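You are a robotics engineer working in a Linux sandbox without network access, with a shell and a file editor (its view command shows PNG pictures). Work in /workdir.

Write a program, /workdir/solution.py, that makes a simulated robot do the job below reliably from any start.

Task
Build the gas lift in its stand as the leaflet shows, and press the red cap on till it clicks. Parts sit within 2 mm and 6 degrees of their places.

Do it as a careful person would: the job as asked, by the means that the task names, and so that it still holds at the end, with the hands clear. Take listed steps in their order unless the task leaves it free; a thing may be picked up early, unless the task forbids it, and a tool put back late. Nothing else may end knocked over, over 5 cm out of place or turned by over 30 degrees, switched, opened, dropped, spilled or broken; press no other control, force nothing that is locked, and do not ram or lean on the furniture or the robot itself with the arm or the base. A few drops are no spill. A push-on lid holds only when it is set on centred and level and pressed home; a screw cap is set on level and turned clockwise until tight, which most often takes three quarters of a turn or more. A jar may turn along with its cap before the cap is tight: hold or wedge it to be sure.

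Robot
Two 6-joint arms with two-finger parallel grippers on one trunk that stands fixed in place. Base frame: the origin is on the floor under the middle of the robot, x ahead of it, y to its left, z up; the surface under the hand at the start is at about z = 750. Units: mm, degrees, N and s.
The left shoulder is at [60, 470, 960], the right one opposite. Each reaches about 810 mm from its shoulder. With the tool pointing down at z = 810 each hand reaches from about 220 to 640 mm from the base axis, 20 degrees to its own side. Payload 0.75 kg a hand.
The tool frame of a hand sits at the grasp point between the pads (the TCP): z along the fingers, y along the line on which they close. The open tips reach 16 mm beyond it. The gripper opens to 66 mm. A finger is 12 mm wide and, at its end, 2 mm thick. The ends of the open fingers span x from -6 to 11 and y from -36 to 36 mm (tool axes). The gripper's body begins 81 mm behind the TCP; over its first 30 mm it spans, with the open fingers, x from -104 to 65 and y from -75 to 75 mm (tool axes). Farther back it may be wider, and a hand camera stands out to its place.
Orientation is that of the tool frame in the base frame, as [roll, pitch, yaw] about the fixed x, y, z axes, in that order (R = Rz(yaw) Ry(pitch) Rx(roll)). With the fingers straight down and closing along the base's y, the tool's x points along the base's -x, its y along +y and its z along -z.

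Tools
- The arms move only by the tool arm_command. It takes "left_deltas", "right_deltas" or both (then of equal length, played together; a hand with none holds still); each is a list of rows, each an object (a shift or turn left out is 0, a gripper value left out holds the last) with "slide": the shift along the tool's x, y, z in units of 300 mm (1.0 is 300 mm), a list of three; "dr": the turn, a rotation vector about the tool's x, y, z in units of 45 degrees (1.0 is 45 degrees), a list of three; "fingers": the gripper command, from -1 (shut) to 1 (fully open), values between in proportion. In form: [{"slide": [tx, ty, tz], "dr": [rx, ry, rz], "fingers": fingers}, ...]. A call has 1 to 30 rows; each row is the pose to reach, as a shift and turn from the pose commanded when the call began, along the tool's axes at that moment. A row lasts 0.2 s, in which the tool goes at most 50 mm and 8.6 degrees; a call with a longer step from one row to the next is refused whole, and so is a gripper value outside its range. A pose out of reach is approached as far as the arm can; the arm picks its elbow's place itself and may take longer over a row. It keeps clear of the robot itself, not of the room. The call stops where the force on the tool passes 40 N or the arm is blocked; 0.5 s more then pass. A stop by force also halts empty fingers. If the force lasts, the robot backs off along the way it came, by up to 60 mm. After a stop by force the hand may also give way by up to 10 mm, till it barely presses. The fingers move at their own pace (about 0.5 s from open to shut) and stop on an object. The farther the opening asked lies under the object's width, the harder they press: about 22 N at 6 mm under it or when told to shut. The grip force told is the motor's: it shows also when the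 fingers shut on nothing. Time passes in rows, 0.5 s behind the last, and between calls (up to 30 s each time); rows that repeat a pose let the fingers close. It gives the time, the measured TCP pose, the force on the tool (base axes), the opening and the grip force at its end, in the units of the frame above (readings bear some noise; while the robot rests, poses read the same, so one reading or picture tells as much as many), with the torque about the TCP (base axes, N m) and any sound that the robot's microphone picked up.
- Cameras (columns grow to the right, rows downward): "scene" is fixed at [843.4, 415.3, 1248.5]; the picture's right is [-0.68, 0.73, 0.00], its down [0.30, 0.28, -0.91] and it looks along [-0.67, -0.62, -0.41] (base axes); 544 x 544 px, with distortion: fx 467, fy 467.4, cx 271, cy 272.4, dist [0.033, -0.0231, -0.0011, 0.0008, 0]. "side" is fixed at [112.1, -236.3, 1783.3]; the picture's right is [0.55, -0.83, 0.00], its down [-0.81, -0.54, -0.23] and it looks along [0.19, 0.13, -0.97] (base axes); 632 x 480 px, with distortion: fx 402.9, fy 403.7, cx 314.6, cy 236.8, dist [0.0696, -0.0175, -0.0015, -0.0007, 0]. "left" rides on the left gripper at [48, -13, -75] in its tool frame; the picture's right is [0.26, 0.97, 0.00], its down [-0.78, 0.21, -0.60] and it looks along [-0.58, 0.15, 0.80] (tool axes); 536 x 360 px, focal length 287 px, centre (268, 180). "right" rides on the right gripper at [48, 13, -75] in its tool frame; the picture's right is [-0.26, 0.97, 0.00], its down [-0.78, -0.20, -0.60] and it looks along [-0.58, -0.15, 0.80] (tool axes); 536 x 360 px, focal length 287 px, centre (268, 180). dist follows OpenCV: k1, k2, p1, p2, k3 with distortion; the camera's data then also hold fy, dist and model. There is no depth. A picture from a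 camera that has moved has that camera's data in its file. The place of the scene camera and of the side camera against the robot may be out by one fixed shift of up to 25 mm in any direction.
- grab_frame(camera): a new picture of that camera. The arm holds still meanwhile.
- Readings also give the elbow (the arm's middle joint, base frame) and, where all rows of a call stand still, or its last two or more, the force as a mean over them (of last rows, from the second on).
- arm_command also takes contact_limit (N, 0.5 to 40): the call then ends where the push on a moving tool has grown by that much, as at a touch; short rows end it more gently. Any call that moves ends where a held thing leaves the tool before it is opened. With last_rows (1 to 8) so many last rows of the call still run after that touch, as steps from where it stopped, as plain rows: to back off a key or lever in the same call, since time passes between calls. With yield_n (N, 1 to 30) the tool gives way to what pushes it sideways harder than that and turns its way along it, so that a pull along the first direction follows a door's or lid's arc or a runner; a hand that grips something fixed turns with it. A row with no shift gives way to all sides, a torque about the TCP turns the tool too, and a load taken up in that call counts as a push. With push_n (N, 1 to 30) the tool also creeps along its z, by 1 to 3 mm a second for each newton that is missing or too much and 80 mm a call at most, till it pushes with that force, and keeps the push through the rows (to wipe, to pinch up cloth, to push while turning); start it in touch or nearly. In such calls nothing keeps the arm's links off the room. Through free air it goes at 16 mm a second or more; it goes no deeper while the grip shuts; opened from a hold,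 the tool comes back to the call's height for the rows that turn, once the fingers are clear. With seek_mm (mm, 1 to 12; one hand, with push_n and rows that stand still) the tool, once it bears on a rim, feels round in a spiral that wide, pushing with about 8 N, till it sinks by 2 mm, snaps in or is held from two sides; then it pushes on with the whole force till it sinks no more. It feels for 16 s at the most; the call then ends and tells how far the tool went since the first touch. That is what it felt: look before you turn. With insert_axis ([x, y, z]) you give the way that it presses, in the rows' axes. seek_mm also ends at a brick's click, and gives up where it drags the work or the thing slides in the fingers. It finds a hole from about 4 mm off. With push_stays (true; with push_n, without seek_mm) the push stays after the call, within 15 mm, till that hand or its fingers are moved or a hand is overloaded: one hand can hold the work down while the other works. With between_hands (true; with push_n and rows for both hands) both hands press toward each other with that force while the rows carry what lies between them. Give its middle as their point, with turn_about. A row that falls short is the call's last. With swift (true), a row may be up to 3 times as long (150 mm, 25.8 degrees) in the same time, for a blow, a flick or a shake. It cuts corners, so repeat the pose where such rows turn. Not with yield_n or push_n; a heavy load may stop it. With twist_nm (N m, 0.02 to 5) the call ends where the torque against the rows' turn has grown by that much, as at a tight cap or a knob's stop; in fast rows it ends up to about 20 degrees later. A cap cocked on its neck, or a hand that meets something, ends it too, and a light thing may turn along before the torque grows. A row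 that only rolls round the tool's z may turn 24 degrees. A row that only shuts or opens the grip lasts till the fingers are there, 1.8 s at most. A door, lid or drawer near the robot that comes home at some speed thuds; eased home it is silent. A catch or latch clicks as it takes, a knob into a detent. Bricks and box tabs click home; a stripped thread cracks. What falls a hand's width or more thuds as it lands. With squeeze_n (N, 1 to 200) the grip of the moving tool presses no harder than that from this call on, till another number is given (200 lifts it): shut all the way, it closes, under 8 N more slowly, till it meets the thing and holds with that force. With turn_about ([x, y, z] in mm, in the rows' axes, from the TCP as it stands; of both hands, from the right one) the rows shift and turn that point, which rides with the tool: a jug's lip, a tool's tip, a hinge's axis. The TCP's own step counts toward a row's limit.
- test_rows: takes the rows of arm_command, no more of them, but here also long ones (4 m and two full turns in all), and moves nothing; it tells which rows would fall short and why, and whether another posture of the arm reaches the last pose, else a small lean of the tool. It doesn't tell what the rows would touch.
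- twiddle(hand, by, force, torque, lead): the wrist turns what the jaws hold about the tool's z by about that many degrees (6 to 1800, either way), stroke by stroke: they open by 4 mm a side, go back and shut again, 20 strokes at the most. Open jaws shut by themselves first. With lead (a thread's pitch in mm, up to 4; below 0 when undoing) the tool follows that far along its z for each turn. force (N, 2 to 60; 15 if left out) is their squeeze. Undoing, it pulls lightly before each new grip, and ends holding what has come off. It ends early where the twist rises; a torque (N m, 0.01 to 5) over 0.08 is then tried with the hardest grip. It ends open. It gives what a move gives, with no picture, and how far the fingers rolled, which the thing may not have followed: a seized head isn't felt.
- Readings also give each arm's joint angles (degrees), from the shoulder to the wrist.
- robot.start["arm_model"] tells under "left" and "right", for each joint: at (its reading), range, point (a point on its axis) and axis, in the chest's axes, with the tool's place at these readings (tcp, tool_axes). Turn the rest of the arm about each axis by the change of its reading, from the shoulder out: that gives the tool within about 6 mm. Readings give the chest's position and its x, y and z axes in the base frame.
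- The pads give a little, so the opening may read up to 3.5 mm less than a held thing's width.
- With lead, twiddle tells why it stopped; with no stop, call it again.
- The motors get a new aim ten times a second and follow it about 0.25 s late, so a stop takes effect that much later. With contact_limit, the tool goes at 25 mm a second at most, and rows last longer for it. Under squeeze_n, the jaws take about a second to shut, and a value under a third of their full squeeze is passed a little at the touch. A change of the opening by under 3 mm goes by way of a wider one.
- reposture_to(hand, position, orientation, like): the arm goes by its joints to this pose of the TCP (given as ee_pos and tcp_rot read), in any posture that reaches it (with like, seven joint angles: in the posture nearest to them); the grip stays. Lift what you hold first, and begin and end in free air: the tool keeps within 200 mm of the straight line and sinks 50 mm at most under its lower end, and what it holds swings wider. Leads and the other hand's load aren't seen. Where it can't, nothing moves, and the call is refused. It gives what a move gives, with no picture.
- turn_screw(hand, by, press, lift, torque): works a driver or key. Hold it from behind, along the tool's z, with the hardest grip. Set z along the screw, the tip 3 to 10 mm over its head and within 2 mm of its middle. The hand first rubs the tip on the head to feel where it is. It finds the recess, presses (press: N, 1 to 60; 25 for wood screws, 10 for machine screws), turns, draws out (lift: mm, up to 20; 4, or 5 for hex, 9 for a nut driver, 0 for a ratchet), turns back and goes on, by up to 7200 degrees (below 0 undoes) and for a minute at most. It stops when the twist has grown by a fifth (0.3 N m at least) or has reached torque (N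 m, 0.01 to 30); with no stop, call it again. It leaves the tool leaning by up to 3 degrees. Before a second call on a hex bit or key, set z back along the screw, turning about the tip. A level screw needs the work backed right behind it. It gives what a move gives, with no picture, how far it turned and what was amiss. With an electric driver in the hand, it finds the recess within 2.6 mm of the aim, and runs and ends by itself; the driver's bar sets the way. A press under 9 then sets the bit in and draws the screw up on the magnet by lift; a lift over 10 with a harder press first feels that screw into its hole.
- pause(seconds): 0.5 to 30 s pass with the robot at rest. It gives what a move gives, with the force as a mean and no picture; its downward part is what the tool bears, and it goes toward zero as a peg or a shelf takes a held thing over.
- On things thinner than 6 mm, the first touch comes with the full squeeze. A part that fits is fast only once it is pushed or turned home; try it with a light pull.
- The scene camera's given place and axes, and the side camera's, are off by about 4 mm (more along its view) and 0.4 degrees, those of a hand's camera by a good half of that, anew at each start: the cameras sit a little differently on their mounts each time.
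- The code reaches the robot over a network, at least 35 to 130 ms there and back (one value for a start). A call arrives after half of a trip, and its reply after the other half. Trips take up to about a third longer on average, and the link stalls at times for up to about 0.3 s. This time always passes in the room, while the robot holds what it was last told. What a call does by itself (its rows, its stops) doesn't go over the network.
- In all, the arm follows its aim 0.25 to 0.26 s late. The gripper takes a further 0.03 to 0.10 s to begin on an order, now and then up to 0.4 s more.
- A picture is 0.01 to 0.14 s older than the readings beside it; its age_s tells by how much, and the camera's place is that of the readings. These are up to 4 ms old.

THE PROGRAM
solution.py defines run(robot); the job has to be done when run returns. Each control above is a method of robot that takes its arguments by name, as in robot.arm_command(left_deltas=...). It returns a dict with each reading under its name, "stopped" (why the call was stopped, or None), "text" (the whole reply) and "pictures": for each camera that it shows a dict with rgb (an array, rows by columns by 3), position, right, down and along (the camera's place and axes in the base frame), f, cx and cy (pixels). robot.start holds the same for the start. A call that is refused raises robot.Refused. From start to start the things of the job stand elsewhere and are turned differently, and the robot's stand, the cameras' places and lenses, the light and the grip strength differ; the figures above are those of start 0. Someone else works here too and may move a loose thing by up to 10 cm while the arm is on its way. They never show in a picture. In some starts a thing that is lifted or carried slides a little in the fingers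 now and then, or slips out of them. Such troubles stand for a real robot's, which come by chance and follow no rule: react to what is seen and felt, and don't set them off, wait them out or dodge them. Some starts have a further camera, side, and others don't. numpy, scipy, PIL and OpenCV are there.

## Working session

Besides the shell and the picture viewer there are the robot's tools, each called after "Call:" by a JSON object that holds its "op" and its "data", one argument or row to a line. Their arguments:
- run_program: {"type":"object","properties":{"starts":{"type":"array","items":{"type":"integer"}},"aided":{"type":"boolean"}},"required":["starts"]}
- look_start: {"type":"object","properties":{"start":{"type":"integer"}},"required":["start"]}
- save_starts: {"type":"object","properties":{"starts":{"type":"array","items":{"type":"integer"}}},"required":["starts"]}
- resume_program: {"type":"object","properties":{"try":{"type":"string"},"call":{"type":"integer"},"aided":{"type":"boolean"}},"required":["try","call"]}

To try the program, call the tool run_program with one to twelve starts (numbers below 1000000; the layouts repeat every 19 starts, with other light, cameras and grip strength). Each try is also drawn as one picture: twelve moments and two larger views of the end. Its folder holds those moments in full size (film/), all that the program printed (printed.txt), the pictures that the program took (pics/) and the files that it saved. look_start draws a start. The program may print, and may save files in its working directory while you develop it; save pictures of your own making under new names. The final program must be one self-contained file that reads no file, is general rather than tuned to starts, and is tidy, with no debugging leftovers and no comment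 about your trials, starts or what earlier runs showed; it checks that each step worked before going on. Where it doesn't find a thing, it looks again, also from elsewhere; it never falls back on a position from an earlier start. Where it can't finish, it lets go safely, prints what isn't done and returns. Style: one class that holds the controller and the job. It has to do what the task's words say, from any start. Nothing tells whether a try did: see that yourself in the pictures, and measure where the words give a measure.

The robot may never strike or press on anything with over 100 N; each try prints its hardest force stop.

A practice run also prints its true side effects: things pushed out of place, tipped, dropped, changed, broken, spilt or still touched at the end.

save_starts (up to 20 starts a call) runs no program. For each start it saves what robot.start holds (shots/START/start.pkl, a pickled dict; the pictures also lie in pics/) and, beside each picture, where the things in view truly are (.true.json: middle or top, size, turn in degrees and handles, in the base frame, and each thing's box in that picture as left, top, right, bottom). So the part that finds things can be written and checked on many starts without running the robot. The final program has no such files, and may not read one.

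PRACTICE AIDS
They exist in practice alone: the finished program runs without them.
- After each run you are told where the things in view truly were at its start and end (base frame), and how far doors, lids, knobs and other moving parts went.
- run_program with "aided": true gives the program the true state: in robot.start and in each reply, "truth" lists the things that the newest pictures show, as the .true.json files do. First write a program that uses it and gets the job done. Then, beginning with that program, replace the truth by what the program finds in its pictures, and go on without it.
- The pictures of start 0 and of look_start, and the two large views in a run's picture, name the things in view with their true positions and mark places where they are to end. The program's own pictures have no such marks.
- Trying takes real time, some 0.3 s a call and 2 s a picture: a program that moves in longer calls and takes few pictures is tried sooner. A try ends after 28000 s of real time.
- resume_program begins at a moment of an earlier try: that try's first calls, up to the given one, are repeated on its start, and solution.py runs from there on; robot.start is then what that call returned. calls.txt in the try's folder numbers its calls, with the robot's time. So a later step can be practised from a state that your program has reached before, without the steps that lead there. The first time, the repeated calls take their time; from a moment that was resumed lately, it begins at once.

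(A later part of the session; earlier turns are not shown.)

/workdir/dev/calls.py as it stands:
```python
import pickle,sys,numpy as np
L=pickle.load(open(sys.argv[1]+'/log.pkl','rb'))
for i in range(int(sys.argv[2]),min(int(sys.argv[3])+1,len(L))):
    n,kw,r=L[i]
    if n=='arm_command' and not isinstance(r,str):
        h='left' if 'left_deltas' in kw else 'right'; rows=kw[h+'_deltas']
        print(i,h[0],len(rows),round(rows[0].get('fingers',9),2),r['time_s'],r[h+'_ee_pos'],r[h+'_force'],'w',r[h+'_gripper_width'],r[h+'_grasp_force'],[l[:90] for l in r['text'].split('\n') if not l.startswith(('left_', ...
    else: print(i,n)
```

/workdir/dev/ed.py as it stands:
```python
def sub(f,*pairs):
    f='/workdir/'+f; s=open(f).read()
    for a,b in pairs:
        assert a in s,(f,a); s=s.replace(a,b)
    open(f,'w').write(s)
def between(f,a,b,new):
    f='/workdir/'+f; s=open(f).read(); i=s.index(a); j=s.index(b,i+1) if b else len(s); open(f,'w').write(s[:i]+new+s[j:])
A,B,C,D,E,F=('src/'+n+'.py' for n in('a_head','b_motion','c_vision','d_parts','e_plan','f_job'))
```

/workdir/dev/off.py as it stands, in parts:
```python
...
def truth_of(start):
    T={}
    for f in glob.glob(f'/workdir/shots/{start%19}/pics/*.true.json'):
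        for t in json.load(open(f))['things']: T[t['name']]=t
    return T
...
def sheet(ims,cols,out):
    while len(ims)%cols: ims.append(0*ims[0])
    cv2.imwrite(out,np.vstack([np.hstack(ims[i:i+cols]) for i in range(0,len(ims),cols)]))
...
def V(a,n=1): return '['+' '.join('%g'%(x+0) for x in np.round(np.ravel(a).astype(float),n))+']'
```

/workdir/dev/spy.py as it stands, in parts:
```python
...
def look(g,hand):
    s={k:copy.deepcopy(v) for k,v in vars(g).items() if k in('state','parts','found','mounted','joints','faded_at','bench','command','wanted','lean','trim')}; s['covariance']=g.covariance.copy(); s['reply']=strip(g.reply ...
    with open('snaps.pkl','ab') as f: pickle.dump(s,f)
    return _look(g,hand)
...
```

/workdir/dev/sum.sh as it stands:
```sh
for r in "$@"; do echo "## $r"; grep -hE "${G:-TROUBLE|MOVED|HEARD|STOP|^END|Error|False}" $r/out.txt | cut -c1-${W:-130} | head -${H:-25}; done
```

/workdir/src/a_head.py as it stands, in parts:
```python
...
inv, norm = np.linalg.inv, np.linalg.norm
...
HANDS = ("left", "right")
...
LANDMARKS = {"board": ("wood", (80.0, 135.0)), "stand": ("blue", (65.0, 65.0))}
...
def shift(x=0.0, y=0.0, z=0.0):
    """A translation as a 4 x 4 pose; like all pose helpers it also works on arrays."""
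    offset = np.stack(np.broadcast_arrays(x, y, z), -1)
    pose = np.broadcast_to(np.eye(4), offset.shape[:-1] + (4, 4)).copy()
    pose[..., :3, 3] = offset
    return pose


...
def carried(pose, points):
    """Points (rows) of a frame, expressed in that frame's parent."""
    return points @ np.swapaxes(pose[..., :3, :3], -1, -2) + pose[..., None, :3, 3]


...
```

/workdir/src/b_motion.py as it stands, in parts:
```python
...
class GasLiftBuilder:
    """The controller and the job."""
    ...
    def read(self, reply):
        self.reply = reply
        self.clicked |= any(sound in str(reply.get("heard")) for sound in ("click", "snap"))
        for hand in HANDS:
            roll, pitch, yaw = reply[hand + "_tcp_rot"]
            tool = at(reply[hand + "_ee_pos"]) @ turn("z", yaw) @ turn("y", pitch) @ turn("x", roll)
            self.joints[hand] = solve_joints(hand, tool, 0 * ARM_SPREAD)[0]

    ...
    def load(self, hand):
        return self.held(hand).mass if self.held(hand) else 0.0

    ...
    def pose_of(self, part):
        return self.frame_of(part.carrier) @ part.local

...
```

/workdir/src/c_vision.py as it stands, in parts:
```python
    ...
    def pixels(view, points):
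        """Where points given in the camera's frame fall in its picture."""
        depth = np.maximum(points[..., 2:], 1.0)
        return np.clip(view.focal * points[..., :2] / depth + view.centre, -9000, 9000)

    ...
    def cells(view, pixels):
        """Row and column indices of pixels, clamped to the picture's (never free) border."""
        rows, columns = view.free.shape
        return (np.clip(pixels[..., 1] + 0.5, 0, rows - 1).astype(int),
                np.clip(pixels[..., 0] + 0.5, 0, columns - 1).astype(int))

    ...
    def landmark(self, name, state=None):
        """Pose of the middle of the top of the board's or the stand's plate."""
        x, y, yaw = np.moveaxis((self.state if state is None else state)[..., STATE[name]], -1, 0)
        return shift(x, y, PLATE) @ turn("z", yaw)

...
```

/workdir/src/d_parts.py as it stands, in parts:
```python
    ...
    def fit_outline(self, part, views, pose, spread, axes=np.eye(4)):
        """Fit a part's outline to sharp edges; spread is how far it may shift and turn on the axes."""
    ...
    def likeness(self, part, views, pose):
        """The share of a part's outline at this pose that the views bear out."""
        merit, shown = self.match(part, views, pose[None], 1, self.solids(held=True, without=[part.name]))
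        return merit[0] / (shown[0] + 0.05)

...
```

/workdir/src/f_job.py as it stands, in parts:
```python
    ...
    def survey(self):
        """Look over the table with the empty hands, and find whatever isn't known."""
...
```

```bash
cd /workdir; ls -d runs/019*; ls runs/019_start97 runs/019_start99 2>&1 | head; free -m; ps aux --sort=-rss | head -5 | cut -c1-150; cat /sys/fs/cgroup/memory.events /sys/fs/cgroup/memory.peak 2>/dev/null; G="TROUBLE|MOVED|HEARD|STOP|^END|False|search|rip [0-9]" H=40 sh dev/sum.sh runs/019_start102; grep -A16 "=== red cap" runs/019_start110/out.txt | cut -c1-140 | head -50
```

```text
runs/019_start102
runs/019_start103
runs/019_start104
runs/019_start105
runs/019_start106
runs/019_start107
runs/019_start109
runs/019_start110
runs/019_start111
runs/019_start96
runs/019_start97
runs/019_start99
runs/019_start97:
pics
printed.txt
snaps.pkl
solution.py

runs/019_start99:
out.txt
pics
printed.txt
               total        used        free      shared  buff/cache   available
Mem:            3984         334        3577          13         296        3650
Swap:              0           0           0
USER       PID %CPU %MEM    VSZ   RSS TTY      STAT START   TIME COMMAND
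root         1  0.5  0.3  65964 13532 ?        S<Ll 01:41   1:12 /process_api --firecracker-init --addr 0.0.0.0:2024 --max-ws-buffer-size 32768 --bloc
agent    19707  0.0  0.1   7112  4232 ?        R    05:13   0:00 ps aux --sort=-rss
agent    19709  0.0  0.0   7696  3448 ?        S    05:13   0:00 cut -c1-150
## runs/019_start102
#48 p19 search tube [393 -157 825]/0 [0.51 0.53 0.24]
#48 p19 search cap None [0.18 0.07 0.19]
#48 p19 search buffer [364 21 757]/0 [0.63 0.23 0.62]
#138 p35 confirm 0.69 m[-47.6 -281.9 9.1]/0 t[-46 -283 9]/0 b rip 0.0
#140 p36 confirm 0.69 m[-47.6 -281.7 9.2]/0 t[-46 -283 9]/0 b rip 0.0
#173 p42 confirm 0.64 m[-52.7 -344.6 10.5]/0 t[-52 -347 10]/0 b rip 7.4
#175 p43 confirm 0.66 m[-52.6 -344.3 10.6]/0 t[-52 -347 10]/0 b rip 6.0
#198 p47 confirm TROUBLE what was taken for the ball cage is the upper washer [0.63 0.66]
#204 p48 confirm TROUBLE what was taken for the ball cage is the upper washer [0.66 0.71]
#210 p49 confirm 0.61 m[-47.2 -281.1 10.7]/0 t[-46 -284 10]/0 b rip 0.4
#215 p50 confirm 0.60 m[-47.2 -281.6 10.8]/0 t[-46 -284 10]/0 b rip 0.5
#244 p56 confirm 0.69 m[-57.8 -409.6 8.8]/0 t[-58 -412 9]/0 b rip 1.3
#246 p57 confirm 0.71 m[-57.7 -409.6 8.7]/0 t[-58 -412 9]/0 b rip 1.3
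#272 p61 confirm TROUBLE the upper washer isn't where it was [0.7 0.18]
#302 p73 search cap None [0.08 0.03 0.08]
#302 p73 search washer [312 -121 771]/49 [0.08 0.34 0.46]
#309 p76 search washer None [0.46 0.07 0.33]
#315 p78 seated False 0.34 d[-0.8 0.8 -3.8] rip[0 0] m[0 0 162]/0 t[-1 0 155]/0
#315 p78 advance TROUBLE the upper washer isn't on its seat [0.33 0.34]
#344 p90 search cap None [0.2 0.06 0.2]
#344 p90 search washer [595 400 759]/47 [0.2 0.28 0.41]
#351 p93 search washer None [0.41 0.18 0.21]
#355 p95 seated False 0.32 d[-0.8 0.6 -3.6] rip[0 0] m[0 0 162]/0 t[-1 0 155]/0
#355 p95 advance TROUBLE the upper washer isn't on its seat [0.21 0.32]
#383 p107 search cap None [0.16 0.01 0.16]
#383 p107 search washer [554 -193 762]/54 [0.16 0.19 0.57]
#383 p107 search washer None [0.16 0.19 0.57]
#388 p109 seated False 0.30 d[-0.7 0.7 -3.9] rip[0 0] m[0 0 162]/0 t[-1 0 155]/0
#388 p109 advance TROUBLE the upper washer isn't on its seat [0.57 0.3]
#416 p121 search cap None [0.09 0.1 0.21]
#416 p121 search washer [554 452 760]/45 [0.21 0.37 0.6]
#424 p124 search washer [565 457 761]/84 [0.6 0.19 0.45]
#426 p125 confirm TROUBLE the upper washer isn't where it was [0.45 0]
#343 p70 === red cap right pitch -0 relay q[32 24 118 1 37 -4]
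#346 p71 confirm 0.74 m[-8.2 -502.8 -1.5]/0 t[-4 -505 -3]/0 b 
#348 p72 confirm 0.73 m[-8.4 -502.8 -1.5]/0 t[-4 -505 -3]/0 b 
#351 p72 sink 6..0 -> None F[7.3 3 3.2 3.2 2.7 1.7] lag[-0.6 0.4 -1.1]
#354 p73 cg [0.7 0.7] w20.5 [2.6 -0.3 20.1][-0.4 0.2] m[-8.3 -502.9 50]/1 t[-4 -505 50]/1 b
#354 p73 rest [306 -35 762]/0
#356 p74 cg [0.63 0.63] w20.5 [2.2 -0.3 21.2][-0.8 0] m[-64.8 -256 34.5]/0 t[-63 -259 36]/1 b
#358 p75 cg [0.69 0.69] w20.5 [2.2 -0.3 21.2][-0.7 -0.2] m[-68.1 -255.5 18.4]/0 t[-66 -259 20]/1 b
#362 p75 sink 8..-12 -> -0.8 F[3.6 3.2 3.2 2.2 2.7 6.7] lag[-1.5 -0.8 1.2]
#365 p75 === red cap left pitch -0  q[-64 55 54 2 72 32]
#368 p76 confirm 0.68 m[-68.2 -259.6 9.4]/0 t[-65 -262 9]/0 b 
#371 p77 confirm 0.70 m[-68.1 -259.6 9.2]/0 t[-65 -262 9]/0 b 
#375 p77 sink 6..0 -> None F[1.4 2.3 2.2 2.2 3.4 2.7] lag[-0.5 -0.3 2.4]
#378 p78 cg [0.67 0.67] w19.7 [3.2 0.4 23.3][1.1 -0.3] m[-69.9 -259.8 52.8]/1 t[-67 -262 53]/0 b
#380 p79 cg [0.57 0.56] w19.7 [3.6 0.3 22.4][0 -0.4] m[-0.6 0.1 214.9]/1 t[-3 0 216]/1 bs
#382 p80 cg [0.59 0.59] w19.7 [3.7 0.2 21.9][1.1 -0.9] m[0.7 1.8 200.7]/1 t[-1 1 201]/0 bs
  #392 HEARD snap [2.2, -0.2, 11.2] [0.5, 0.3, 0.0]
#392 p80 sink 23..-12 -> -0.1 F[2.8 4.1 3.1 3.4 5.9 11.2] lag[1.8 -1.7 4.1]
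  #396 HEARD thud [6.1, -2.7, 0.0] [0.6, 0.8, 0.3]
  #397 MOVED gas cylinder [368.0, 228.0, 855.0] [258.0, 191.0, 810.0] 69
  #397 MOVED rubber buffer [368.0, 228.0, 884.0] [230.0, 182.0, 821.0] 69
  #397 MOVED ball cage [368.0, 228.0, 921.0] [200.0, 173.0, 834.0] 69
  #397 MOVED outer tube [368.0, 228.0, 867.0] [247.0, 188.0, 814.0] 69
#399 p82 seated False 0.17 d[0.6 0.6 0.4] rip m[0 0 177.5]/0 t[-186 -60 79]/69
#399 p82 advance TROUBLE the red cap isn't on its seat [0.59 0.17]
#427 p94 search cap None [0 -0.06 -0.02]
```

```bash
cd /workdir && dmesg 2>/dev/null | tail -3; for s in 97 99 103 105 106 107 109 111; do echo $s $(ls runs/019_start$s/pics | wc -l) $(ls runs/019_start$s) "$(tail -1 runs/019_start$s/out.txt 2>/dev/null| cut -c1-80)" "$(tail -c 200 runs/019_start$s/printed.txt)"; done; ls -ld --time-style=+%T runs/019*/pics/000_left.png runs/019*/printed.txt | awk '{print $6,$7}' | paste - -; python dev/calls.py runs/019_start110 390 397; sed -n 18,50p runs/019_start102/out.txt | cut -c1-130
```

```text
97 48 pics printed.txt snaps.pkl solution.py  
99 72 out.txt pics printed.txt snaps.pkl solution.py #31 p11 survey TROUBLE the board isn't to be seen [] Trouble: the board isn't to be seen.
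103 48 pics printed.txt snaps.pkl solution.py  
105 48 pics printed.txt snaps.pkl solution.py  
106 48 pics printed.txt snaps.pkl solution.py  
107 48 out.txt pics printed.txt snaps.pkl solution.py #50 p19 search cap [355 -134 759]/0 [0.63 0.28 0.62] 
109 48 out.txt pics printed.txt snaps.pkl solution.py #48 p19 search tube [413 -263 813]/0 [0.65 0.66 0.34] 
111 48 out.txt pics printed.txt snaps.pkl solution.py #50 p19 search cap [352 -89 759]/0 [0.64 0.39 0.64] 
00:00:00 runs/019_start102/pics/000_left.png	05:02:24 runs/019_start102/printed.txt
00:00:00 runs/019_start103/pics/000_left.png	04:36:28 runs/019_start103/printed.txt
00:00:00 runs/019_start104/pics/000_left.png	04:59:58 runs/019_start104/printed.txt
00:00:00 runs/019_start105/pics/000_left.png	04:36:59 runs/019_start105/printed.txt
00:00:00 runs/019_start106/pics/000_left.png	04:37:03 runs/019_start106/printed.txt
00:00:00 runs/019_start107/pics/000_left.png	04:36:28 runs/019_start107/printed.txt
00:00:00 runs/019_start109/pics/000_left.png	04:36:23 runs/019_start109/printed.txt
00:00:00 runs/019_start110/pics/000_left.png	05:11:39 runs/019_start110/printed.txt
00:00:00 runs/019_start111/pics/000_left.png	04:35:56 runs/019_start111/printed.txt
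00:00:00 runs/019_start96/pics/000_left.png	05:00:52 runs/019_start96/printed.txt
00:00:00 runs/019_start97/pics/000_left.png	04:36:59 runs/019_start97/printed.txt
00:00:00 runs/019_start99/pics/000_left.png	04:37:43 runs/019_start99/printed.txt
390 l 2 9 814.5 [371.6, 225.3, 955.4] [1.8, -0.4, 3.4] w 19.7 32.7 
391 l 2 9 815.7 [372.3, 224.8, 951.9] [2.3, -1.4, 5.9] w 19.7 32.7 
392 l 2 9 817.0 [373.1, 224.4, 951.0] [2.2, -0.2, 11.2] w 19.7 32.9 ['heard: snap']
393 l 2 9 818.2 [371.4, 225.8, 951.0] [-2.0, 4.0, -9.5] w 19.7 32.7 
394 l 3 0.06 819.9 [370.7, 226.3, 951.7] [-4.2, 4.3, -8.7] w 34.6 0.1 
395 l 8 9 822.3 [370.9, 224.5, 1002.3] [0.9, -0.1, -4.4] w 34.6 0.1 
396 l 12 1.0 825.7 [320.1, 264.5, 987.2] [6.1, -2.7, 0.0] w 65.7 0.2 ['heard: thud']
397 grab_frame
#98 p29 sink 6..0 -> None F[2.8 3.2 3 3 3.6 2.4] lag[-1.3 0.2 0.5]
#101 p30 cg [0.7 0.7] w24.5 [3 0 18.3][11.5 -0.5] m[4 -143.1 45.7]/1 t[4 -147 44]/1 b
#103 p31 cg [0.71 0.71] w24.5 [2.7 0.2 18.5][12.3 -0.8] m[-0.5 -3.1 212]/1 t[-1 -3 213]/1 sb
#105 p32 cg [0.68 0.68] w24.5 [2.6 0.3 18.7][12.3 -1.1] m[0.8 1.2 199.7]/1 t[0 1 201]/2 sb
#128 p32 sink 77..-12 -> -0.9 F[3.6 3.3 2.5 2.1 4.8 10.3] lag[0.3 -1.5 3.4]
#135 p34 seated True 0.73 d[-0.6 -0.4 -1] rip m[0 0 122]/0 t[-1 -1 122]/0
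#135 p34 === lower washer left pitch 20  q[-70 57 54 14 50 144]
#138 p35 confirm 0.69 m[-47.6 -281.9 9.1]/0 t[-46 -283 9]/0 b rip 0.0
#140 p36 confirm 0.69 m[-47.6 -281.7 9.2]/0 t[-46 -283 9]/0 b rip 0.0
#144 p36 sink 6..0 -> None F[3.5 2.4 2.5 2.5 3.6 2.2] lag[0 1.5 -0.9]
#147 p37 cg [0.63 0.58] w24.8 [4.2 -0.1 12.1][18.1 -0.5] m[-47.2 -282.1 58.4]/2 t[-46 -284 59]/2 b
#149 p38 cg [0.72 0.71] w24.5 [4.8 0 10.7][19.3 -0.6] m[0.9 -0.8 209.9]/1 t[0 -1 209]/3 sb
#151 p39 cg [0.66 0.65] w24.5 [4.6 0.1 11.4][20.1 -0.5] m[-0.4 2.5 190.4]/1 t[-1 2 190]/2 sb
#162 p39 sink 37..8 -> None F[4.4 1.9 2.7 3.6 2.9 3.8] lag[0 -2.5 0.5]
#170 p41 seated True 0.65 d[-0.1 0.7 0.6] rip[0.1 0] m[0 0 155]/0 t[-1 0 155]/0
#170 p41 === ball cage right pitch 10 relay q[55 25 114 -12 40 -86]
#173 p42 confirm 0.64 m[-52.7 -344.6 10.5]/0 t[-52 -347 10]/0 b rip 7.4
#175 p43 confirm 0.66 m[-52.6 -344.3 10.6]/0 t[-52 -347 10]/0 b rip 6.0
#178 p43 sink 6..0 -> None F[3.8 3 3.1 3.1 3.4 3] lag[-0.2 -1 -0.4]
#181 p44 cg [0.62 0.63] w24.8 [2.3 0.1 12][12.1 -0.2] m[-52 -344.4 61.6]/2 t[-51 -347 61]/2 b
#181 p44 rest [311 -114 770]/0
#183 p45 cg [0.58 0.61] w24.8 [2.4 0 11.6][13.2 -0.5] m[-46.4 -280.3 45.4]/1 t[-46 -283 44]/3 b
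#185 p46 cg [0.63 0.63] w24.8 [2.2 -0.1 11.7][14 -0.8] m[-48 -281 25.5]/1 t[-47 -284 25]/3 b
#191 p46 sink 16..-12 -> 1.3 F[3.1 3.8 2.2 3 2.9 8.5] lag[-0.3 -0.7 2.8]
#194 p46 === ball cage left pitch 20  q[-70 57 53 14 51 144]
#198 p47 confirm TROUBLE what was taken for the ball cage is the upper washer [0.63 0.66]
#200 p47 === ball cage right pitch 50  q[13 31 131 75 54 22]
#204 p48 confirm TROUBLE what was taken for the ball cage is the upper washer [0.66 0.71]
#206 p48 === ball cage left pitch 20  q[-70 58 53 14 51 145]
#210 p49 confirm 0.61 m[-47.2 -281.1 10.7]/0 t[-46 -284 10]/0 b rip 0.4
#215 p50 confirm 0.60 m[-47.2 -281.6 10.8]/0 t[-46 -284 10]/0 b rip 0.5
#218 p50 sink 6..0 -> None F[2.9 3 2.4 2.4 3.3 2.4] lag[-0.5 1.6 -1.7]
#221 p51 cg [0.37 0.43] w24.8 [4.3 -0.2 11.3][20.5 -0.2] m[-46.5 -281.2 60.1]/1 t[-46 -284 60]/1 b
```

```bash
cd /workdir && cat dev/replay.py; cat > solution.py <<'EOF'
def run(robot):
    for c in ('left','scene'):
        r=robot.grab_frame(camera=c)
    print([(t['name'][:9],t['centre'],t['tilt']) for t in r['truth'] if t['name'] in('outer tube','retaining cap','gas cylinder','gas lift stand')])
EOF
```

```text
import sys,os,pickle,glob,numpy as np
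from PIL import Image
run=os.path.abspath(sys.argv[1]); L=pickle.load(open(run+'/log.pkl','rb')); files=[f for f in sorted(glob.glob(run+'/pics/*.png'),key=lambda f:int(os.path.basename(f).split('_')[0])) if '/000_' not in f]
class R:
    class Refused(Exception): pass
    start=L[0][2]; i=0; k=0
    def __getattr__(s,name):
        def call(**kw):
            R.i+=1; n,_,r=L[R.i]; assert n==name,(R.i,n,name)
            if isinstance(r,str): raise R.Refused(r)
            if n=='grab_frame': r['pictures'][kw['camera']]['rgb']=np.array(Image.open(files[R.k]).convert('RGB')); R.k+=1
            return r
        return call
os.makedirs(run+'/re',exist_ok=True); os.chdir(run+'/re'); ns={}; exec(open('/workdir/solution.py').read(),ns); ns['run'](R()); os.replace('snaps.pkl','../snaps.pkl'); print(R.i,len(L))
```

Call:
{"op": "resume_program", "data": {
  "try": "019_start110",
  "call": 395,
  "aided": true
}}

```text
start 110: the program ran to its end; ended at 823 s after 2 calls; force stops 0; side effects: gl cap is still touched; picture: runs/020_start110/film.png
truly, at the start (base frame, mm): gas lift stand middle [369.0, 228.0, 771.0], turned 3.0 degrees; gas cylinder middle [365.0, 12.0, 851.0], turned -85.0 degrees; rubber buffer middle [332.0, 112.0, 758.0], turned 141.0 degrees; bearing washer middle [286.0, -51.0, 771.0], turned -85.0 degrees; ball cage middle [292.0, -116.0, 772.0], turned -85.0 degrees; bearing washer middle [298.0, -180.0, 771.0], turned -85.0 degrees; outer tube middle [356.0, -112.0, 825.0], turned -107.0 degrees; retaining cap middle [365.0, -277.0, 759.0], turned -110.0 degrees; gas lift parts board middle [334.0, -82.0, 766.0], turned -85.0 degrees; screw middle [536.0, 324.0, 821.0], turned -90.0 degrees; gas lift leaflet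 middle [670.0, 90.0, 963.0], turned -90.0 degrees; screw middle [663.0, 317.0, 821.0], turned -90.0 degrees; flat screwdriver middle [718.0, -142.0, 764.0], turned 6.0 degrees; chair seat middle [728.0, 132.0, 790.0], turned -90.0 degrees; tension knob middle [664.0, -339.0, 846.0], turned to 720.0 degrees (shut 0.0, open 2160.0); cross-head screwdriver middle [566.0, 500.0, 764.0], turned -95.0 degrees
truly, at the end (base frame, mm): gas lift stand middle [369.0, 228.0, 771.0], turned 3.0 degrees; gas cylinder middle [258.0, 191.0, 810.0], turned -70.0 degrees; rubber buffer middle [230.0, 182.0, 821.0], turned 132.0 degrees; bearing washer middle [203.0, 174.0, 832.0], turned -38.0 degrees; ball cage middle [200.0, 173.0, 834.0], turned 25.0 degrees; bearing washer middle [196.0, 172.0, 835.0], turned -69.0 degrees; outer tube middle [247.0, 188.0, 814.0], turned -89.0 degrees; retaining cap middle [183.0, 167.0, 841.0], turned -60.0 degrees; screw middle [536.0, 324.0, 821.0], turned -90.0 degrees; gas lift leaflet middle [670.0, 90.0, 963.0], turned -90.0 degrees; screw middle [663.0, 317.0, 821.0], turned -90.0 degrees; gas lift parts board middle [333.0, -82.0, 766.0], turned -84.0 degrees; chair seat middle [728.0, 132.0, 790.0], turned -90.0 degrees; tension knob middle [664.0, -339.0, 846.0], turned to 720.0 degrees (shut 0.0, open 2160.0)
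truly, parts that move: tension knob turns from 0 (shut) to 2160 (open) degrees: 720 at the start, 720 to 720 on the way, 720 at the end; rocking housing turns from 0 (shut) to 12 (open) degrees: -0 at the start, -0 to -0 on the way, -0 at the end; height lever turns from 0 (shut) to 10 (open) degrees: -0 at the start, -0 to -0 on the way, -0 at the end
[('gas lift ', [369.0, 228.0, 771.0], 0), ('gas cylin', [258.0, 191.0, 810.0], 69), ('outer tub', [247.0, 188.0, 814.0], 69), ('retaining', [183.0, 167.0, 841.0], 69)]
```

```bash
cd /workdir && cat > solution.py <<'EOF'
def run(robot):
    for k in range(5):
        r=robot.grab_frame(camera='left')
        print([(t['name'][:9],t['centre'],t['tilt']) for t in r['truth'] if t['name'] in('outer tube','retaining cap','gas cylinder')])
        r=robot.arm_command(left_deltas=[{'slide':[0,0,-8/300]}]*2); print(r['left_ee_pos'],r['left_force'],r['left_gripper_width'])
EOF
```

```text
(no output)
```

Call:
{"op": "resume_program", "data": {
  "try": "019_start110",
  "call": 394,
  "aided": true
}}

```text
start 110: the program ran to its end; ended at 826 s after 10 calls; force stops 0; side effects: gl cap is still touched; picture: runs/021_start110/film.png
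truly, at the start (base frame, mm): gas lift stand middle [369.0, 228.0, 771.0], turned 3.0 degrees; gas cylinder middle [365.0, 12.0, 851.0], turned -85.0 degrees; rubber buffer middle [332.0, 112.0, 758.0], turned 141.0 degrees; bearing washer middle [286.0, -51.0, 771.0], turned -85.0 degrees; ball cage middle [292.0, -116.0, 772.0], turned -85.0 degrees; bearing washer middle [298.0, -180.0, 771.0], turned -85.0 degrees; outer tube middle [356.0, -112.0, 825.0], turned -107.0 degrees; retaining cap middle [365.0, -277.0, 759.0], turned -110.0 degrees; gas lift parts board middle [334.0, -82.0, 766.0], turned -85.0 degrees; screw middle [536.0, 324.0, 821.0], turned -90.0 degrees; gas lift leaflet middle [670.0, 90.0, 963.0], turned -90.0 degrees; screw middle [663.0, 317.0, 821.0], turned -90.0 degrees; flat screwdriver middle [718.0, -142.0, 764.0], turned 6.0 degrees; chair seat middle [728.0, 132.0, 790.0], turned -90.0 degrees; tension knob middle [664.0, -339.0, 846.0], turned to 720.0 degrees (shut 0.0, open 2160.0); cross-head screwdriver middle [566.0, 500.0, 764.0], turned -95.0 degrees
truly, at the end (base frame, mm): gas lift stand middle [369.0, 228.0, 771.0], turned 3.0 degrees; gas cylinder middle [353.0, 220.0, 882.0], turned -65.0 degrees; rubber buffer middle [355.0, 221.0, 911.0], turned 162.0 degrees; bearing washer middle [359.0, 222.0, 944.0], turned -5.0 degrees; ball cage middle [359.0, 222.0, 947.0], turned 25.0 degrees; bearing washer middle [359.0, 222.0, 951.0], turned -59.0 degrees; outer tube middle [354.0, 221.0, 893.0], turned -107.0 degrees; retaining cap middle [361.0, 223.0, 966.0], turned -39.0 degrees; screw middle [536.0, 324.0, 821.0], turned -90.0 degrees; gas lift leaflet middle [670.0, 90.0, 963.0], turned -90.0 degrees;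 gas lift parts board middle [333.0, -82.0, 766.0], turned -84.0 degrees; chair seat middle [728.0, 132.0, 790.0], turned -90.0 degrees; tension knob middle [664.0, -339.0, 846.0], turned to 720.0 degrees (shut 0.0, open 2160.0)
truly, parts that move: tension knob turns from 0 (shut) to 2160 (open) degrees: 720 at the start, 720 to 720 on the way, 720 at the end; rocking housing turns from 0 (shut) to 12 (open) degrees: -0 at the start, -0 to -0 on the way, -0 at the end; height lever turns from 0 (shut) to 10 (open) degrees: -0 at the start, -0 to -0 on the way, -0 at the end
[('gas cylin', [365.0, 227.0, 857.0], 3), ('outer tub', [365.0, 226.0, 868.0], 3), ('retaining', [361.0, 225.0, 942.0], 3)]
[370.7, 226.1, 957.0] [-1.0, 2.2, -8.8] 34.6
[('gas cylin', [365.0, 226.0, 862.0], 3), ('outer tub', [365.0, 226.0, 874.0], 3), ('retaining', [361.0, 225.0, 947.0], 3)]
[370.1, 226.6, 960.7] [1.0, 0.7, -10.6] 34.6
[('gas cylin', [364.0, 226.0, 866.0], 3), ('outer tub', [365.0, 226.0, 877.0], 3), ('retaining', [360.0, 225.0, 951.0], 3)]
[371.0, 225.6, 967.6] [2.0, -0.8, -10.9] 34.6
[('gas cylin', [365.0, 226.0, 873.0], 3), ('outer tub', [365.0, 226.0, 884.0], 3), ('retaining', [361.0, 224.0, 958.0], 3)]
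[371.6, 225.3, 974.6] [1.6, -0.4, -11.1] 34.6
[('gas cylin', [364.0, 226.0, 880.0], 2), ('outer tub', [365.0, 225.0, 891.0], 2), ('retaining', [361.0, 224.0, 965.0], 2)]
[372.2, 223.9, 990.0] [1.3, -0.4, -4.2] 34.6
```

```bash
cd /workdir && python - <<'EOF'
import cv2,glob,numpy as np
f=[x for x in sorted(glob.glob('runs/021_start110/pics/*.png')) if '/000_' not in x]; print(f)
cv2.imwrite('my/a.png',np.hstack([cv2.imread(f[i]) for i in (0,2,4)]))
EOF
```

```text
['runs/021_start110/pics/445_left.png', 'runs/021_start110/pics/447_left.png', 'runs/021_start110/pics/449_left.png', 'runs/021_start110/pics/451_left.png', 'runs/021_start110/pics/453_left.png']
```

View /workdir/my/a.png

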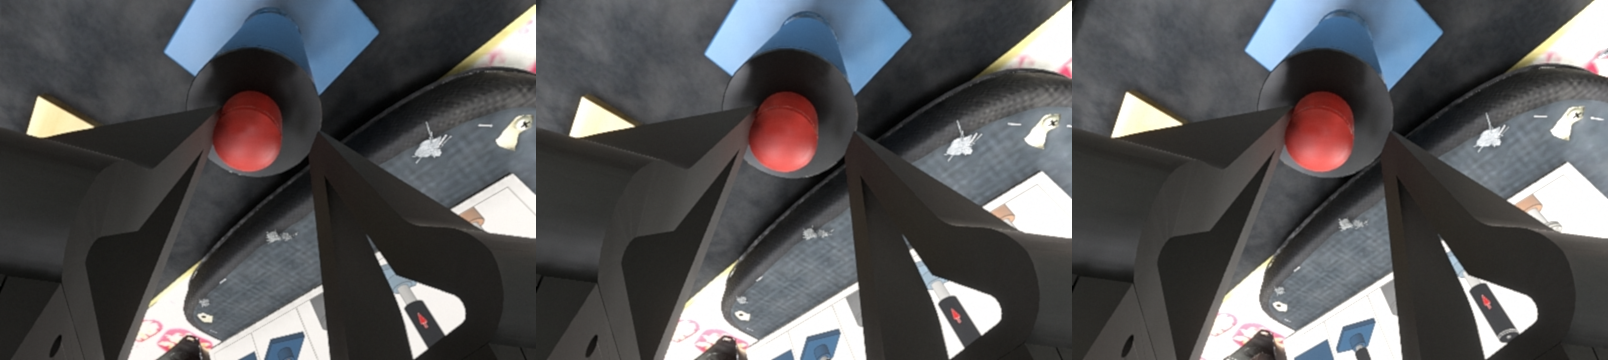

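```bash
cd /workdir && cat > solution.py <<'EOF'
def run(robot):
    def show(r):
        t=robot.grab_frame(camera='left')['truth']
        print(r['left_force'],r['left_gripper_width'],[(t['centre'],t['tilt']) for t in t if t['name'] in('retaining cap','gas lift stand')])
    for f in (0.3,0.6,1): show(robot.arm_command(left_deltas=[{'fingers':f}]*2))
    show(robot.arm_command(left_deltas=[{'slide':[0,0,-15/300]}]*2))
EOF
```

```text
(no output)
```

Call:
{"op": "resume_program", "data": {
  "try": "019_start110",
  "call": 394,
  "aided": true
}}

```text
start 110: the program ran to its end; ended at 825 s after 8 calls; force stops 0; side effects: none; picture: runs/022_start110/film.png
truly, at the start (base frame, mm): gas lift stand middle [369.0, 228.0, 771.0], turned 3.0 degrees; gas cylinder middle [365.0, 12.0, 851.0], turned -85.0 degrees; rubber buffer middle [332.0, 112.0, 758.0], turned 141.0 degrees; bearing washer middle [286.0, -51.0, 771.0], turned -85.0 degrees; ball cage middle [292.0, -116.0, 772.0], turned -85.0 degrees; bearing washer middle [298.0, -180.0, 771.0], turned -85.0 degrees; outer tube middle [356.0, -112.0, 825.0], turned -107.0 degrees; retaining cap middle [365.0, -277.0, 759.0], turned -110.0 degrees; gas lift parts board middle [334.0, -82.0, 766.0], turned -85.0 degrees; screw middle [536.0, 324.0, 821.0], turned -90.0 degrees; gas lift leaflet middle [670.0, 90.0, 963.0], turned -90.0 degrees; screw middle [663.0, 317.0, 821.0], turned -90.0 degrees; flat screwdriver middle [718.0, -142.0, 764.0], turned 6.0 degrees; chair seat middle [728.0, 132.0, 790.0], turned -90.0 degrees; tension knob middle [664.0, -339.0, 846.0], turned to 720.0 degrees (shut 0.0, open 2160.0); cross-head screwdriver middle [566.0, 500.0, 764.0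], turned -95.0 degrees
truly, at the end (base frame, mm): gas lift stand middle [369.0, 228.0, 771.0], turned 3.0 degrees; gas cylinder middle [369.0, 228.0, 855.0], turned -66.0 degrees; outer tube middle [368.0, 228.0, 867.0], turned -109.0 degrees; retaining cap middle [369.0, 228.0, 940.0], turned -41.0 degrees; screw middle [536.0, 324.0, 821.0], turned -90.0 degrees; gas lift leaflet middle [670.0, 90.0, 963.0], turned -90.0 degrees; gas lift parts board middle [333.0, -82.0, 766.0], turned -84.0 degrees; chair seat middle [728.0, 132.0, 790.0], turned -90.0 degrees; cross-head screwdriver middle [566.0, 500.0, 764.0], turned -95.0 degrees; tension knob middle [664.0, -339.0, 846.0], turned to 720.0 degrees (shut 0.0, open 2160.0)
truly, parts that move: tension knob turns from 0 (shut) to 2160 (open) degrees: 720 at the start, 720 to 720 on the way, 720 at the end
[-2.5, 1.9, -6.9] 42.4 [([369.0, 228.0, 771.0], 0), ([358.0, 222.0, 942.0], 4)]
[-0.8, 1.8, -3.0] 52.4 [([369.0, 228.0, 771.0], 0), ([369.0, 228.0, 940.0], 0)]
[0.5, 1.3, -2.5] 66.0 [([369.0, 228.0, 771.0], 0), ([369.0, 228.0, 940.0], 0)]
[0.6, -0.4, -4.5] 66.0 [([369.0, 228.0, 771.0], 0), ([369.0, 228.0, 940.0], 0)]
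```

```bash
cd /workdir && cat > dev/mos.py <<'EOF'
"""mos.py SCALE COLS RUN:k,k,k ..."""
import sys,glob,os,cv2,numpy as np
s,cols=float(sys.argv[1]),int(sys.argv[2]); ims=[]
for a in sys.argv[3:]:
    run,ks=a.split(':'); files=[f for f in sorted(glob.glob('/workdir/runs/'+run+'/pics/*.png'),key=lambda f:int(os.path.basename(f).split('_')[0])) if '/000_' not in f]
    for k in ks.split(','):
        im=cv2.resize(cv2.imread(files[int(k)])[:300],None,fx=s,fy=s,interpolation=cv2.INTER_AREA); cv2.putText(im,k+files[int(k)].split('_')[-1][0],(3,14),0,0.5,(0,255,255),1); ims.append(im)
while len(ims)%cols: ims.append(0*ims[0])
cv2.imwrite('/workdir/my/a.png',np.vstack([np.hstack(ims[i:i+cols]) for i in range(0,len(ims),cols)]))
EOF
python dev/mos.py 0.75 4 019_start102:4,9,12,16,47,58,61,77 019_start99:4,5,8,9
```

```text
(no output)
```

View /workdir/my/a.png

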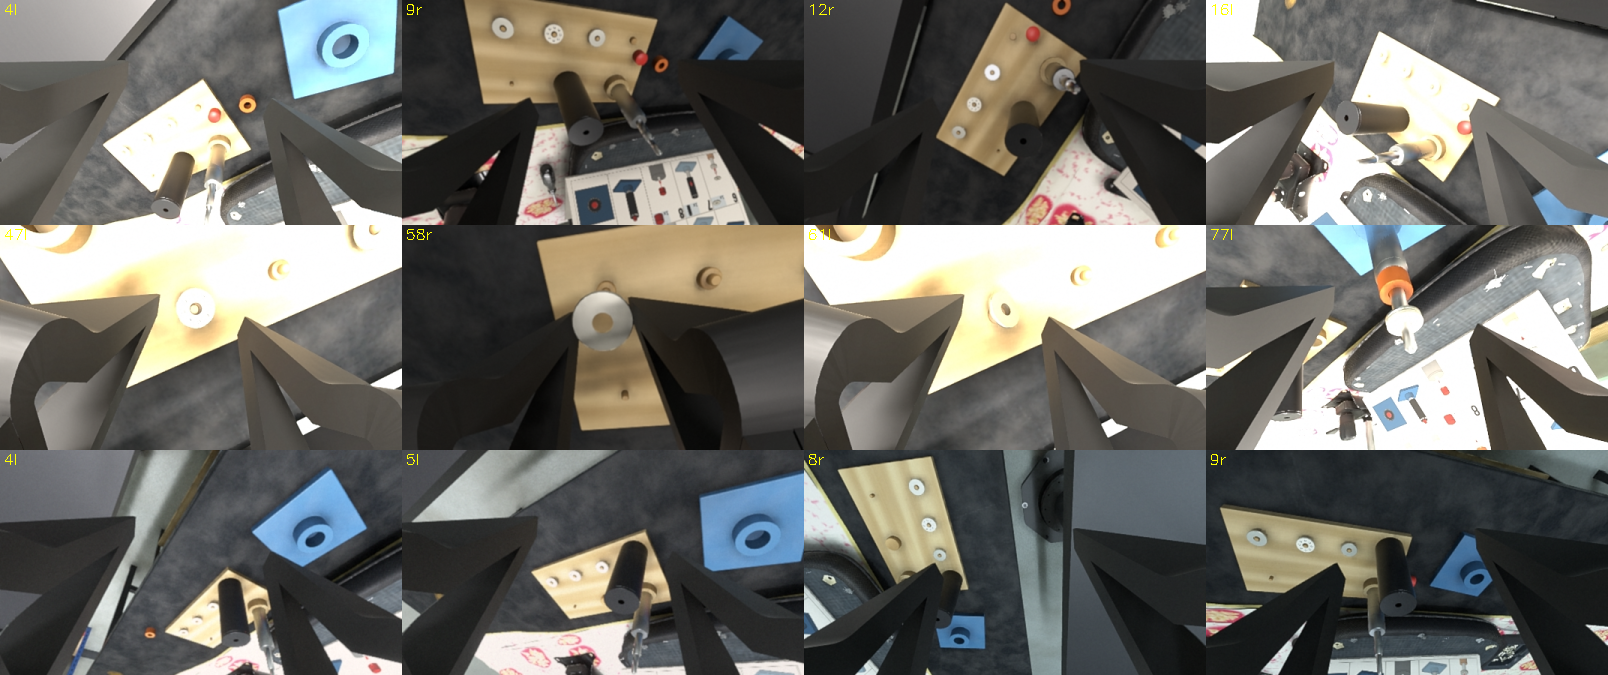

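```bash
cd /workdir && python - <<'EOF'
exec(open('dev/ed.py').read())
between('dev/off.py','def snaps','def V(','''def files_of(run): return [f for f in sorted(glob.glob(run+'/pics/*.png'),key=lambda f:int(os.path.basename(f).split('_')[0])) if '/000_' not in f]
def picture(f):
    j=json.load(open(f[:-4]+'.json')); return f.split('_')[-1][:-4],dict(rgb=np.array(Image.open(f).convert('RGB')),f=j['f'],cx=j['cx'],cy=j['cy'])
def snaps(run,want=None):
    """yield (pic index, builder as it was before the look, hand, truth)"""
    f=open(run+'/snaps.pkl','rb')
    T=[r.get('truth') for n,kw,r in pickle.load(open(run+'/log.pkl','rb')) if n=='grab_frame'] if os.path.exists(run+'/log.pkl') else [None]*999
    for k,file in enumerate(files_of(run)):
        s=pickle.load(f)
        if want is None or k in want:
            h,p=picture(file)
            g=GasLiftBuilder(SimpleNamespace(start=s['reply'],grab_frame=lambda camera,p=p,h=h:{'pictures':{h:p}}))
            for new,old in zip(g.parts,s.pop('parts')): new.carrier,new.local,new.fitted=old.carrier,old.local,old.fitted
            vars(g).update(s); yield k,g,h,T[k]
        if want is not None and k>=max(want): return
def player(run,first):
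    """a builder whose look_at replays the run's pictures from this one on"""
    it=snaps(run,range(first,999)); k,g,h,t=next(it); g0=SimpleNamespace(**vars(g)); it=itertools.chain([(k,g0,h,t)],it)
    def look_at(*a):
        g.k,o,h,g.truth=next(it); g.robot=o.robot; g.read(o.reply); return g.look(h)
    g.look_at=look_at; g.park=lambda h:None
    return g
''')
EOF
cat runs/019_start99/pics/000_left.json | head -c 400; cat > dev/t_survey.py <<'EOF'
import sys,resource; sys.argv.append('if best[0] < 0.4:=>print(name,V(best,2),end=" ")\n        if 0:')
exec(open('/workdir/dev/off.py').read())
TN={'tube':'outer tube','cap':'retaining cap','buffer':'rubber buffer'}
for run in sys.argv[1:]:
    print(run[5:],end=' '); g=player(run,0); g.look_closer=lambda p:None; L=[]; lk=g.likeness; t0=time.time()
    g.likeness=lambda p,*a:(L.append((p.name,lk(p,*a))),L[-1][1])[1]
    g.survey(); T=truth_of(int(run.split('start')[1])); off=np.array([*T['gas lift stand']['centre'][:2],762])-g.landmark('stand')[:3,3]
    print('anch',[sum(n in v.anchors for v in g.views) for n in LANDMARKS],'doubt',[sum(n in v.doubts for v in g.views) for n in LANDMARKS],'off',V(off[:2],0),end=' ')
    for p in g.parts:
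        print('%.2f'%max([l for n,l in L if n==p.name]+[0])+('' if p.kind not in TN else '(%.0f)'%norm((g.pose_of(p)@shift(z=p.height/2))[:3,3]+off-T[TN[p.kind]]['centre']) if p.carrier else '(MISS)'),end=' ')
    print('%.0fs %dMB'%(time.time()-t0,resource.getrusage(0).ru_maxrss/1000))
EOF
python dev/t_survey.py runs/019_start{97,99,102,103,105,106} > my/1.txt & python dev/t_survey.py runs/019_start{107,109,111,96,104,110} > my/2.txt; wait; cat my/1.txt my/2.txt
```

```text
{"position": [293.9, 81.9, 1076.9], "right": [-0.2531, 0.9672, 0.0207], "down": [0.7846, 0.1926, 0.5893], "along": [0.5661, 0.1655, -0.8076], "f": 287.2, "cx": 268.0, "cy": 180.0, "age_s": 0.031}019_start97 board [0.51 345 15 -6] stand [0.47 310 285 0] anch [20, 15] doubt [0, 0] off [-1 7] 0.45 0.66(5) 0.60 0.62 0.64 0.69(6) 0.70(9) 48s 400MB
019_start99 board [0.39 460 -205 0] stand [0.55 445 95 0] anch [18, 19] doubt [0, 0] off [-6 0] 0.53 0.59(2) 0.44 0.62 0.62 0.71(1) 0.57(2) 54s 612MB
019_start102 board [0.42 345 -135 -3] stand [0.41 375 170 -18] anch [17, 18] doubt [0, 0] off [3 4] 0.44 0.63(1) 0.48 0.51 0.51 0.53(1) 0.19(MISS) 41s 801MB
019_start103 board [0.57 460 -195 0] stand [0.66 420 50 0] anch [18, 19] doubt [2, 0] off [0 -3] 0.37 0.67(2) 0.60 0.61 0.59 0.58(2) 0.70(2) 47s 1006MB
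019_start105 board [0.53 275 -220 0] stand [0.51 275 90 0] anch [16, 18] doubt [3, 0] off [-9 3] 0.47 0.66(1) 0.66 0.70 0.66 0.66(0) 0.69(0) 44s 1061MB
019_start106 board [0.53 380 -125 0] stand [0.54 420 205 0] anch [18, 18] doubt [0, 0] off [2 -1] 0.58 0.67(3) 0.69 0.68 0.66 0.54(5) 0.68(2) 49s 1216MB
019_start107 board [0.62 445 -35 0] stand [0.66 440 240 -45] anch [20, 17] doubt [0, 0] off [-3 4] 0.46 0.52(2) 0.54 0.56 0.57 0.64(2) 0.63(2) 62s 404MB
019_start109 board [0.57 350 -80 0] stand [0.53 315 240 0] anch [17, 18] doubt [0, 0] off [-2 -1] 0.50 0.66(2) 0.65 0.63 0.65 0.66(2) 0.38(2) 44s 611MB
019_start111 board [0.53 465 -145 0] stand [0.62 395 180 -39] anch [20, 16] doubt [0, 1] off [-5 2] 0.49 0.52(2) 0.61 0.60 0.58 0.63(2) 0.64(2) 57s 612MB
019_start96 board [0.62 385 -125 0] stand [0.64 425 180 0] anch [18, 17] doubt [0, 0] off [-9 4] 0.58 0.54(2) 0.63 0.65 0.63 0.63(4) 0.63(2) 50s 795MB
019_start104 board [0.53 460 -235 0] stand [0.57 410 55 42] anch [17, 19] doubt [0, 0] off [1 -2] 0.50 0.63(1) 0.61 0.62 0.58 0.66(1) 0.67(1) 57s 1008MB
019_start110 board [0.51 325 -75 6] stand [0.59 355 250 0] anch [20, 16] doubt [0, 0] off [-3 6] 0.50 0.55(2) 0.58 0.58 0.55 0.58(2) 0.72(4) 44s 1217MB
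```

```bash
cd /workdir && cat > dev/t6.py <<'EOF'
exec(open('/workdir/dev/off.py').read())
g=player('runs/019_start102',0); g.look_closer=lambda p:None; s=g.search; g.search=lambda *a:None; g.survey()
cap=g.parts[-1]; pose=shift(345,-33,762); pose=g.fit_outline(cap,g.views,pose,(3,3,.5,.01,.01,1)); print(pose[:3,3],g.likeness(cap,g.views,pose))
ims=[]
for v in g.views:
    px=g.pixels(v,carried(inv(v.camera),pose[None,:3,3]+(0,0,9)))[0]
    if not v.free[g.cells(v,px)]: continue
    im=cv2.getRectSubPix(v.rgb,(40,40),tuple(px)); m=cv2.getRectSubPix(v.colours['red'].astype('f4')*255,(40,40),tuple(px))
    print(v.hand[0],V(im[20,20],0),'%.2f'%g.likeness(cap,[v],pose),end='; ')
    ims.append(cv2.resize(np.vstack([im[...,::-1],np.dstack([m]*3)]).astype('u1'),None,fx=2.5,fy=2.5))
sheet(ims,len(ims),'my/a.png')
import glob
for h in HANDS:
    print(h,sorted(int(np.median(cv2.imread(f)[250:340,20:90])) for f in glob.glob('shots/*/pics/000_%s.png'%h)+glob.glob('runs/019*/pics/000_%s.png'%h)))
print(np.median(cv2.imread('runs/019_start102/pics/000_left.png')[250:340,20:90]))
EOF
python dev/t6.py
```

```text
[344.1  -32.57 762.09] 0.17919075081593044
l [255 237 223] -0.28; l [255 200 184] -0.18; l [255 209 192] -0.23; l [254 176 160] 0.13; r [243 122 116] 0.22; r [228 99 93] 0.36; r [193 85 79] 0.33; r [206 88 81] 0.35; r [224 97 90] 0.36; r [182 74 68] 0.37; r [243 121 113] 0.43; r [198 98 93] 0.37; r [241 112 105] 0.48; l [255 226 209] 0.02; l [255 245 230] -0.27; left [10, 10, 13, 19, 19, 20, 23, 25, 25, 26, 26, 26, 27, 27, 28, 29, 29, 30, 31, 31, 32, 33, 35, 35, 35, 35, 36, 36, 36, 36, 36, 37, 37, 38, 39, 41, 43, 45, 45, 48, 50, 50, 65]
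right [25, 26, 26, 27, 27, 28, 29, 32, 33, 33, 34, 34, 35, 37, 38, 39, 39, 39, 41, 42, 43, 43, 45, 46, 46, 47, 51, 57, 59, 62, 65, 66, 66, 68, 69, 85, 88, 111, 119, 134, 143, 155, 155]
65.0
```

View /workdir/my/a.png

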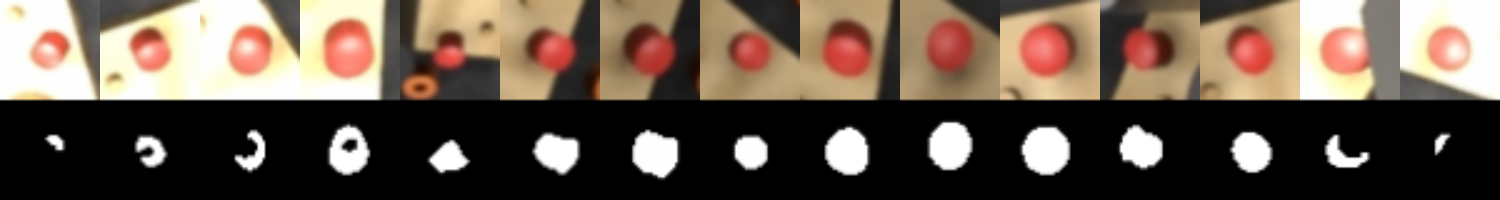

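```bash
cd /workdir && grep -A12 -m1 "=== upper washer" runs/019_start102/out.txt | cut -c1-140; grep -h "sink" runs/019_start{96,104,110}/out.txt runs/017*/out.txt | grep -E "sink (16|2[0-9])\.\.-12" | cut -c1-100; grep -hc "sink" runs/019_start{96,104,110}/out.txt; Z=130 python dev/show.py runs/019_start102 59 60 61 76
```

```text
#241 p55 === upper washer right pitch 10 relay q[38 23 118 12 47 29]
#244 p56 confirm 0.69 m[-57.8 -409.6 8.8]/0 t[-58 -412 9]/0 b rip 1.3
#246 p57 confirm 0.71 m[-57.7 -409.6 8.7]/0 t[-58 -412 9]/0 b rip 1.3
#252 p57 sink 6..0 -> None F[2.2 3.3 2.5 2.5 3.1 3.5] lag[-1 -0.1 0.4]
#255 p58 cg [0.69 0.67] w24.8 [1.6 -0.2 12.8][12.7 0.1] m[-54.8 -410.4 61.1]/3 t[-55 -413 62]/1 b
#255 p58 rest [311 -115 770]/0
#258 p59 cg [0.72 0.72] w24.8 [1.7 -0.1 12.8][11.5 -0.1] m[-45.7 -281 41.5]/1 t[-46 -284 42]/3 b
#260 p60 cg [0.7 0.7] w24.8 [2 -0.1 12.5][10.2 -0.4] m[-46.4 -280.6 25.3]/1 t[-46 -284 26]/2 b
#265 p60 sink 16..-12 -> 4.0 F[2.2 2.2 2 3 2.7 6.2] lag[1.3 -1.8 2]
#268 p60 === upper washer left pitch 20  q[-70 58 53 14 51 145]
#272 p61 confirm TROUBLE the upper washer isn't where it was [0.7 0.18]
#302 p73 search cap None [0.08 0.03 0.08]
#302 p73 search washer [312 -121 771]/49 [0.08 0.34 0.46]
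#194 p48 sink 16..-12 -> -0.1 F[3.4 2.8 2.3 1.9 5.3 7.7] lag[1.2 -0.3 1.4]
#258 p60 sink 16..-12 -> -0.1 F[2.1 2.7 2.8 2.4 3 6.1] lag[0.3 -0.3 1.4]
#412 p84 sink 23..-12 -> -0.4 F[3.2 4 2.8 3.6 4.8 11] lag[1 -2.1 3.9]
#363 p77 sink 23..-12 -> 2.4 F[3.2 3.4 3 2.8 4.3 7.3] lag[1.6 -2.5 6.7]
#238 p56 sink 16..-12 -> 0.7 F[2.1 2.5 2.7 3.3 3.5 7.5] lag[-0.2 -1.5 2.2]
#392 p80 sink 23..-12 -> -0.1 F[2.8 4.1 3.1 3.4 5.9 11.2] lag[1.8 -1.7 4.1]
#276 p66 sink 16..-12 -> -2.0 F[3.2 2.5 2.6 2.6 2.1 7.8] lag[-0.2 0.2 3]
#239 p61 sink 16..-12 -> -0.2 F[2.7 1.9 2.9 3 2.6 7.1] lag[0.8 -0.3 1.3]
#422 p99 sink 23..-12 -> 0.9 F[2.7 2.4 3.8 3.6 2.9 6.4] lag[0.9 -0.7 5.1]
#255 p63 sink 16..-12 -> -1.1 F[2.2 2.7 2.9 3.6 3.1 7.2] lag[0.7 -0.2 3.9]
#432 p92 sink 23..-12 -> 0.3 F[3.1 3 4.2 4 2.7 8.7] lag[1.4 -2.7 0.6]
21
17
19
```

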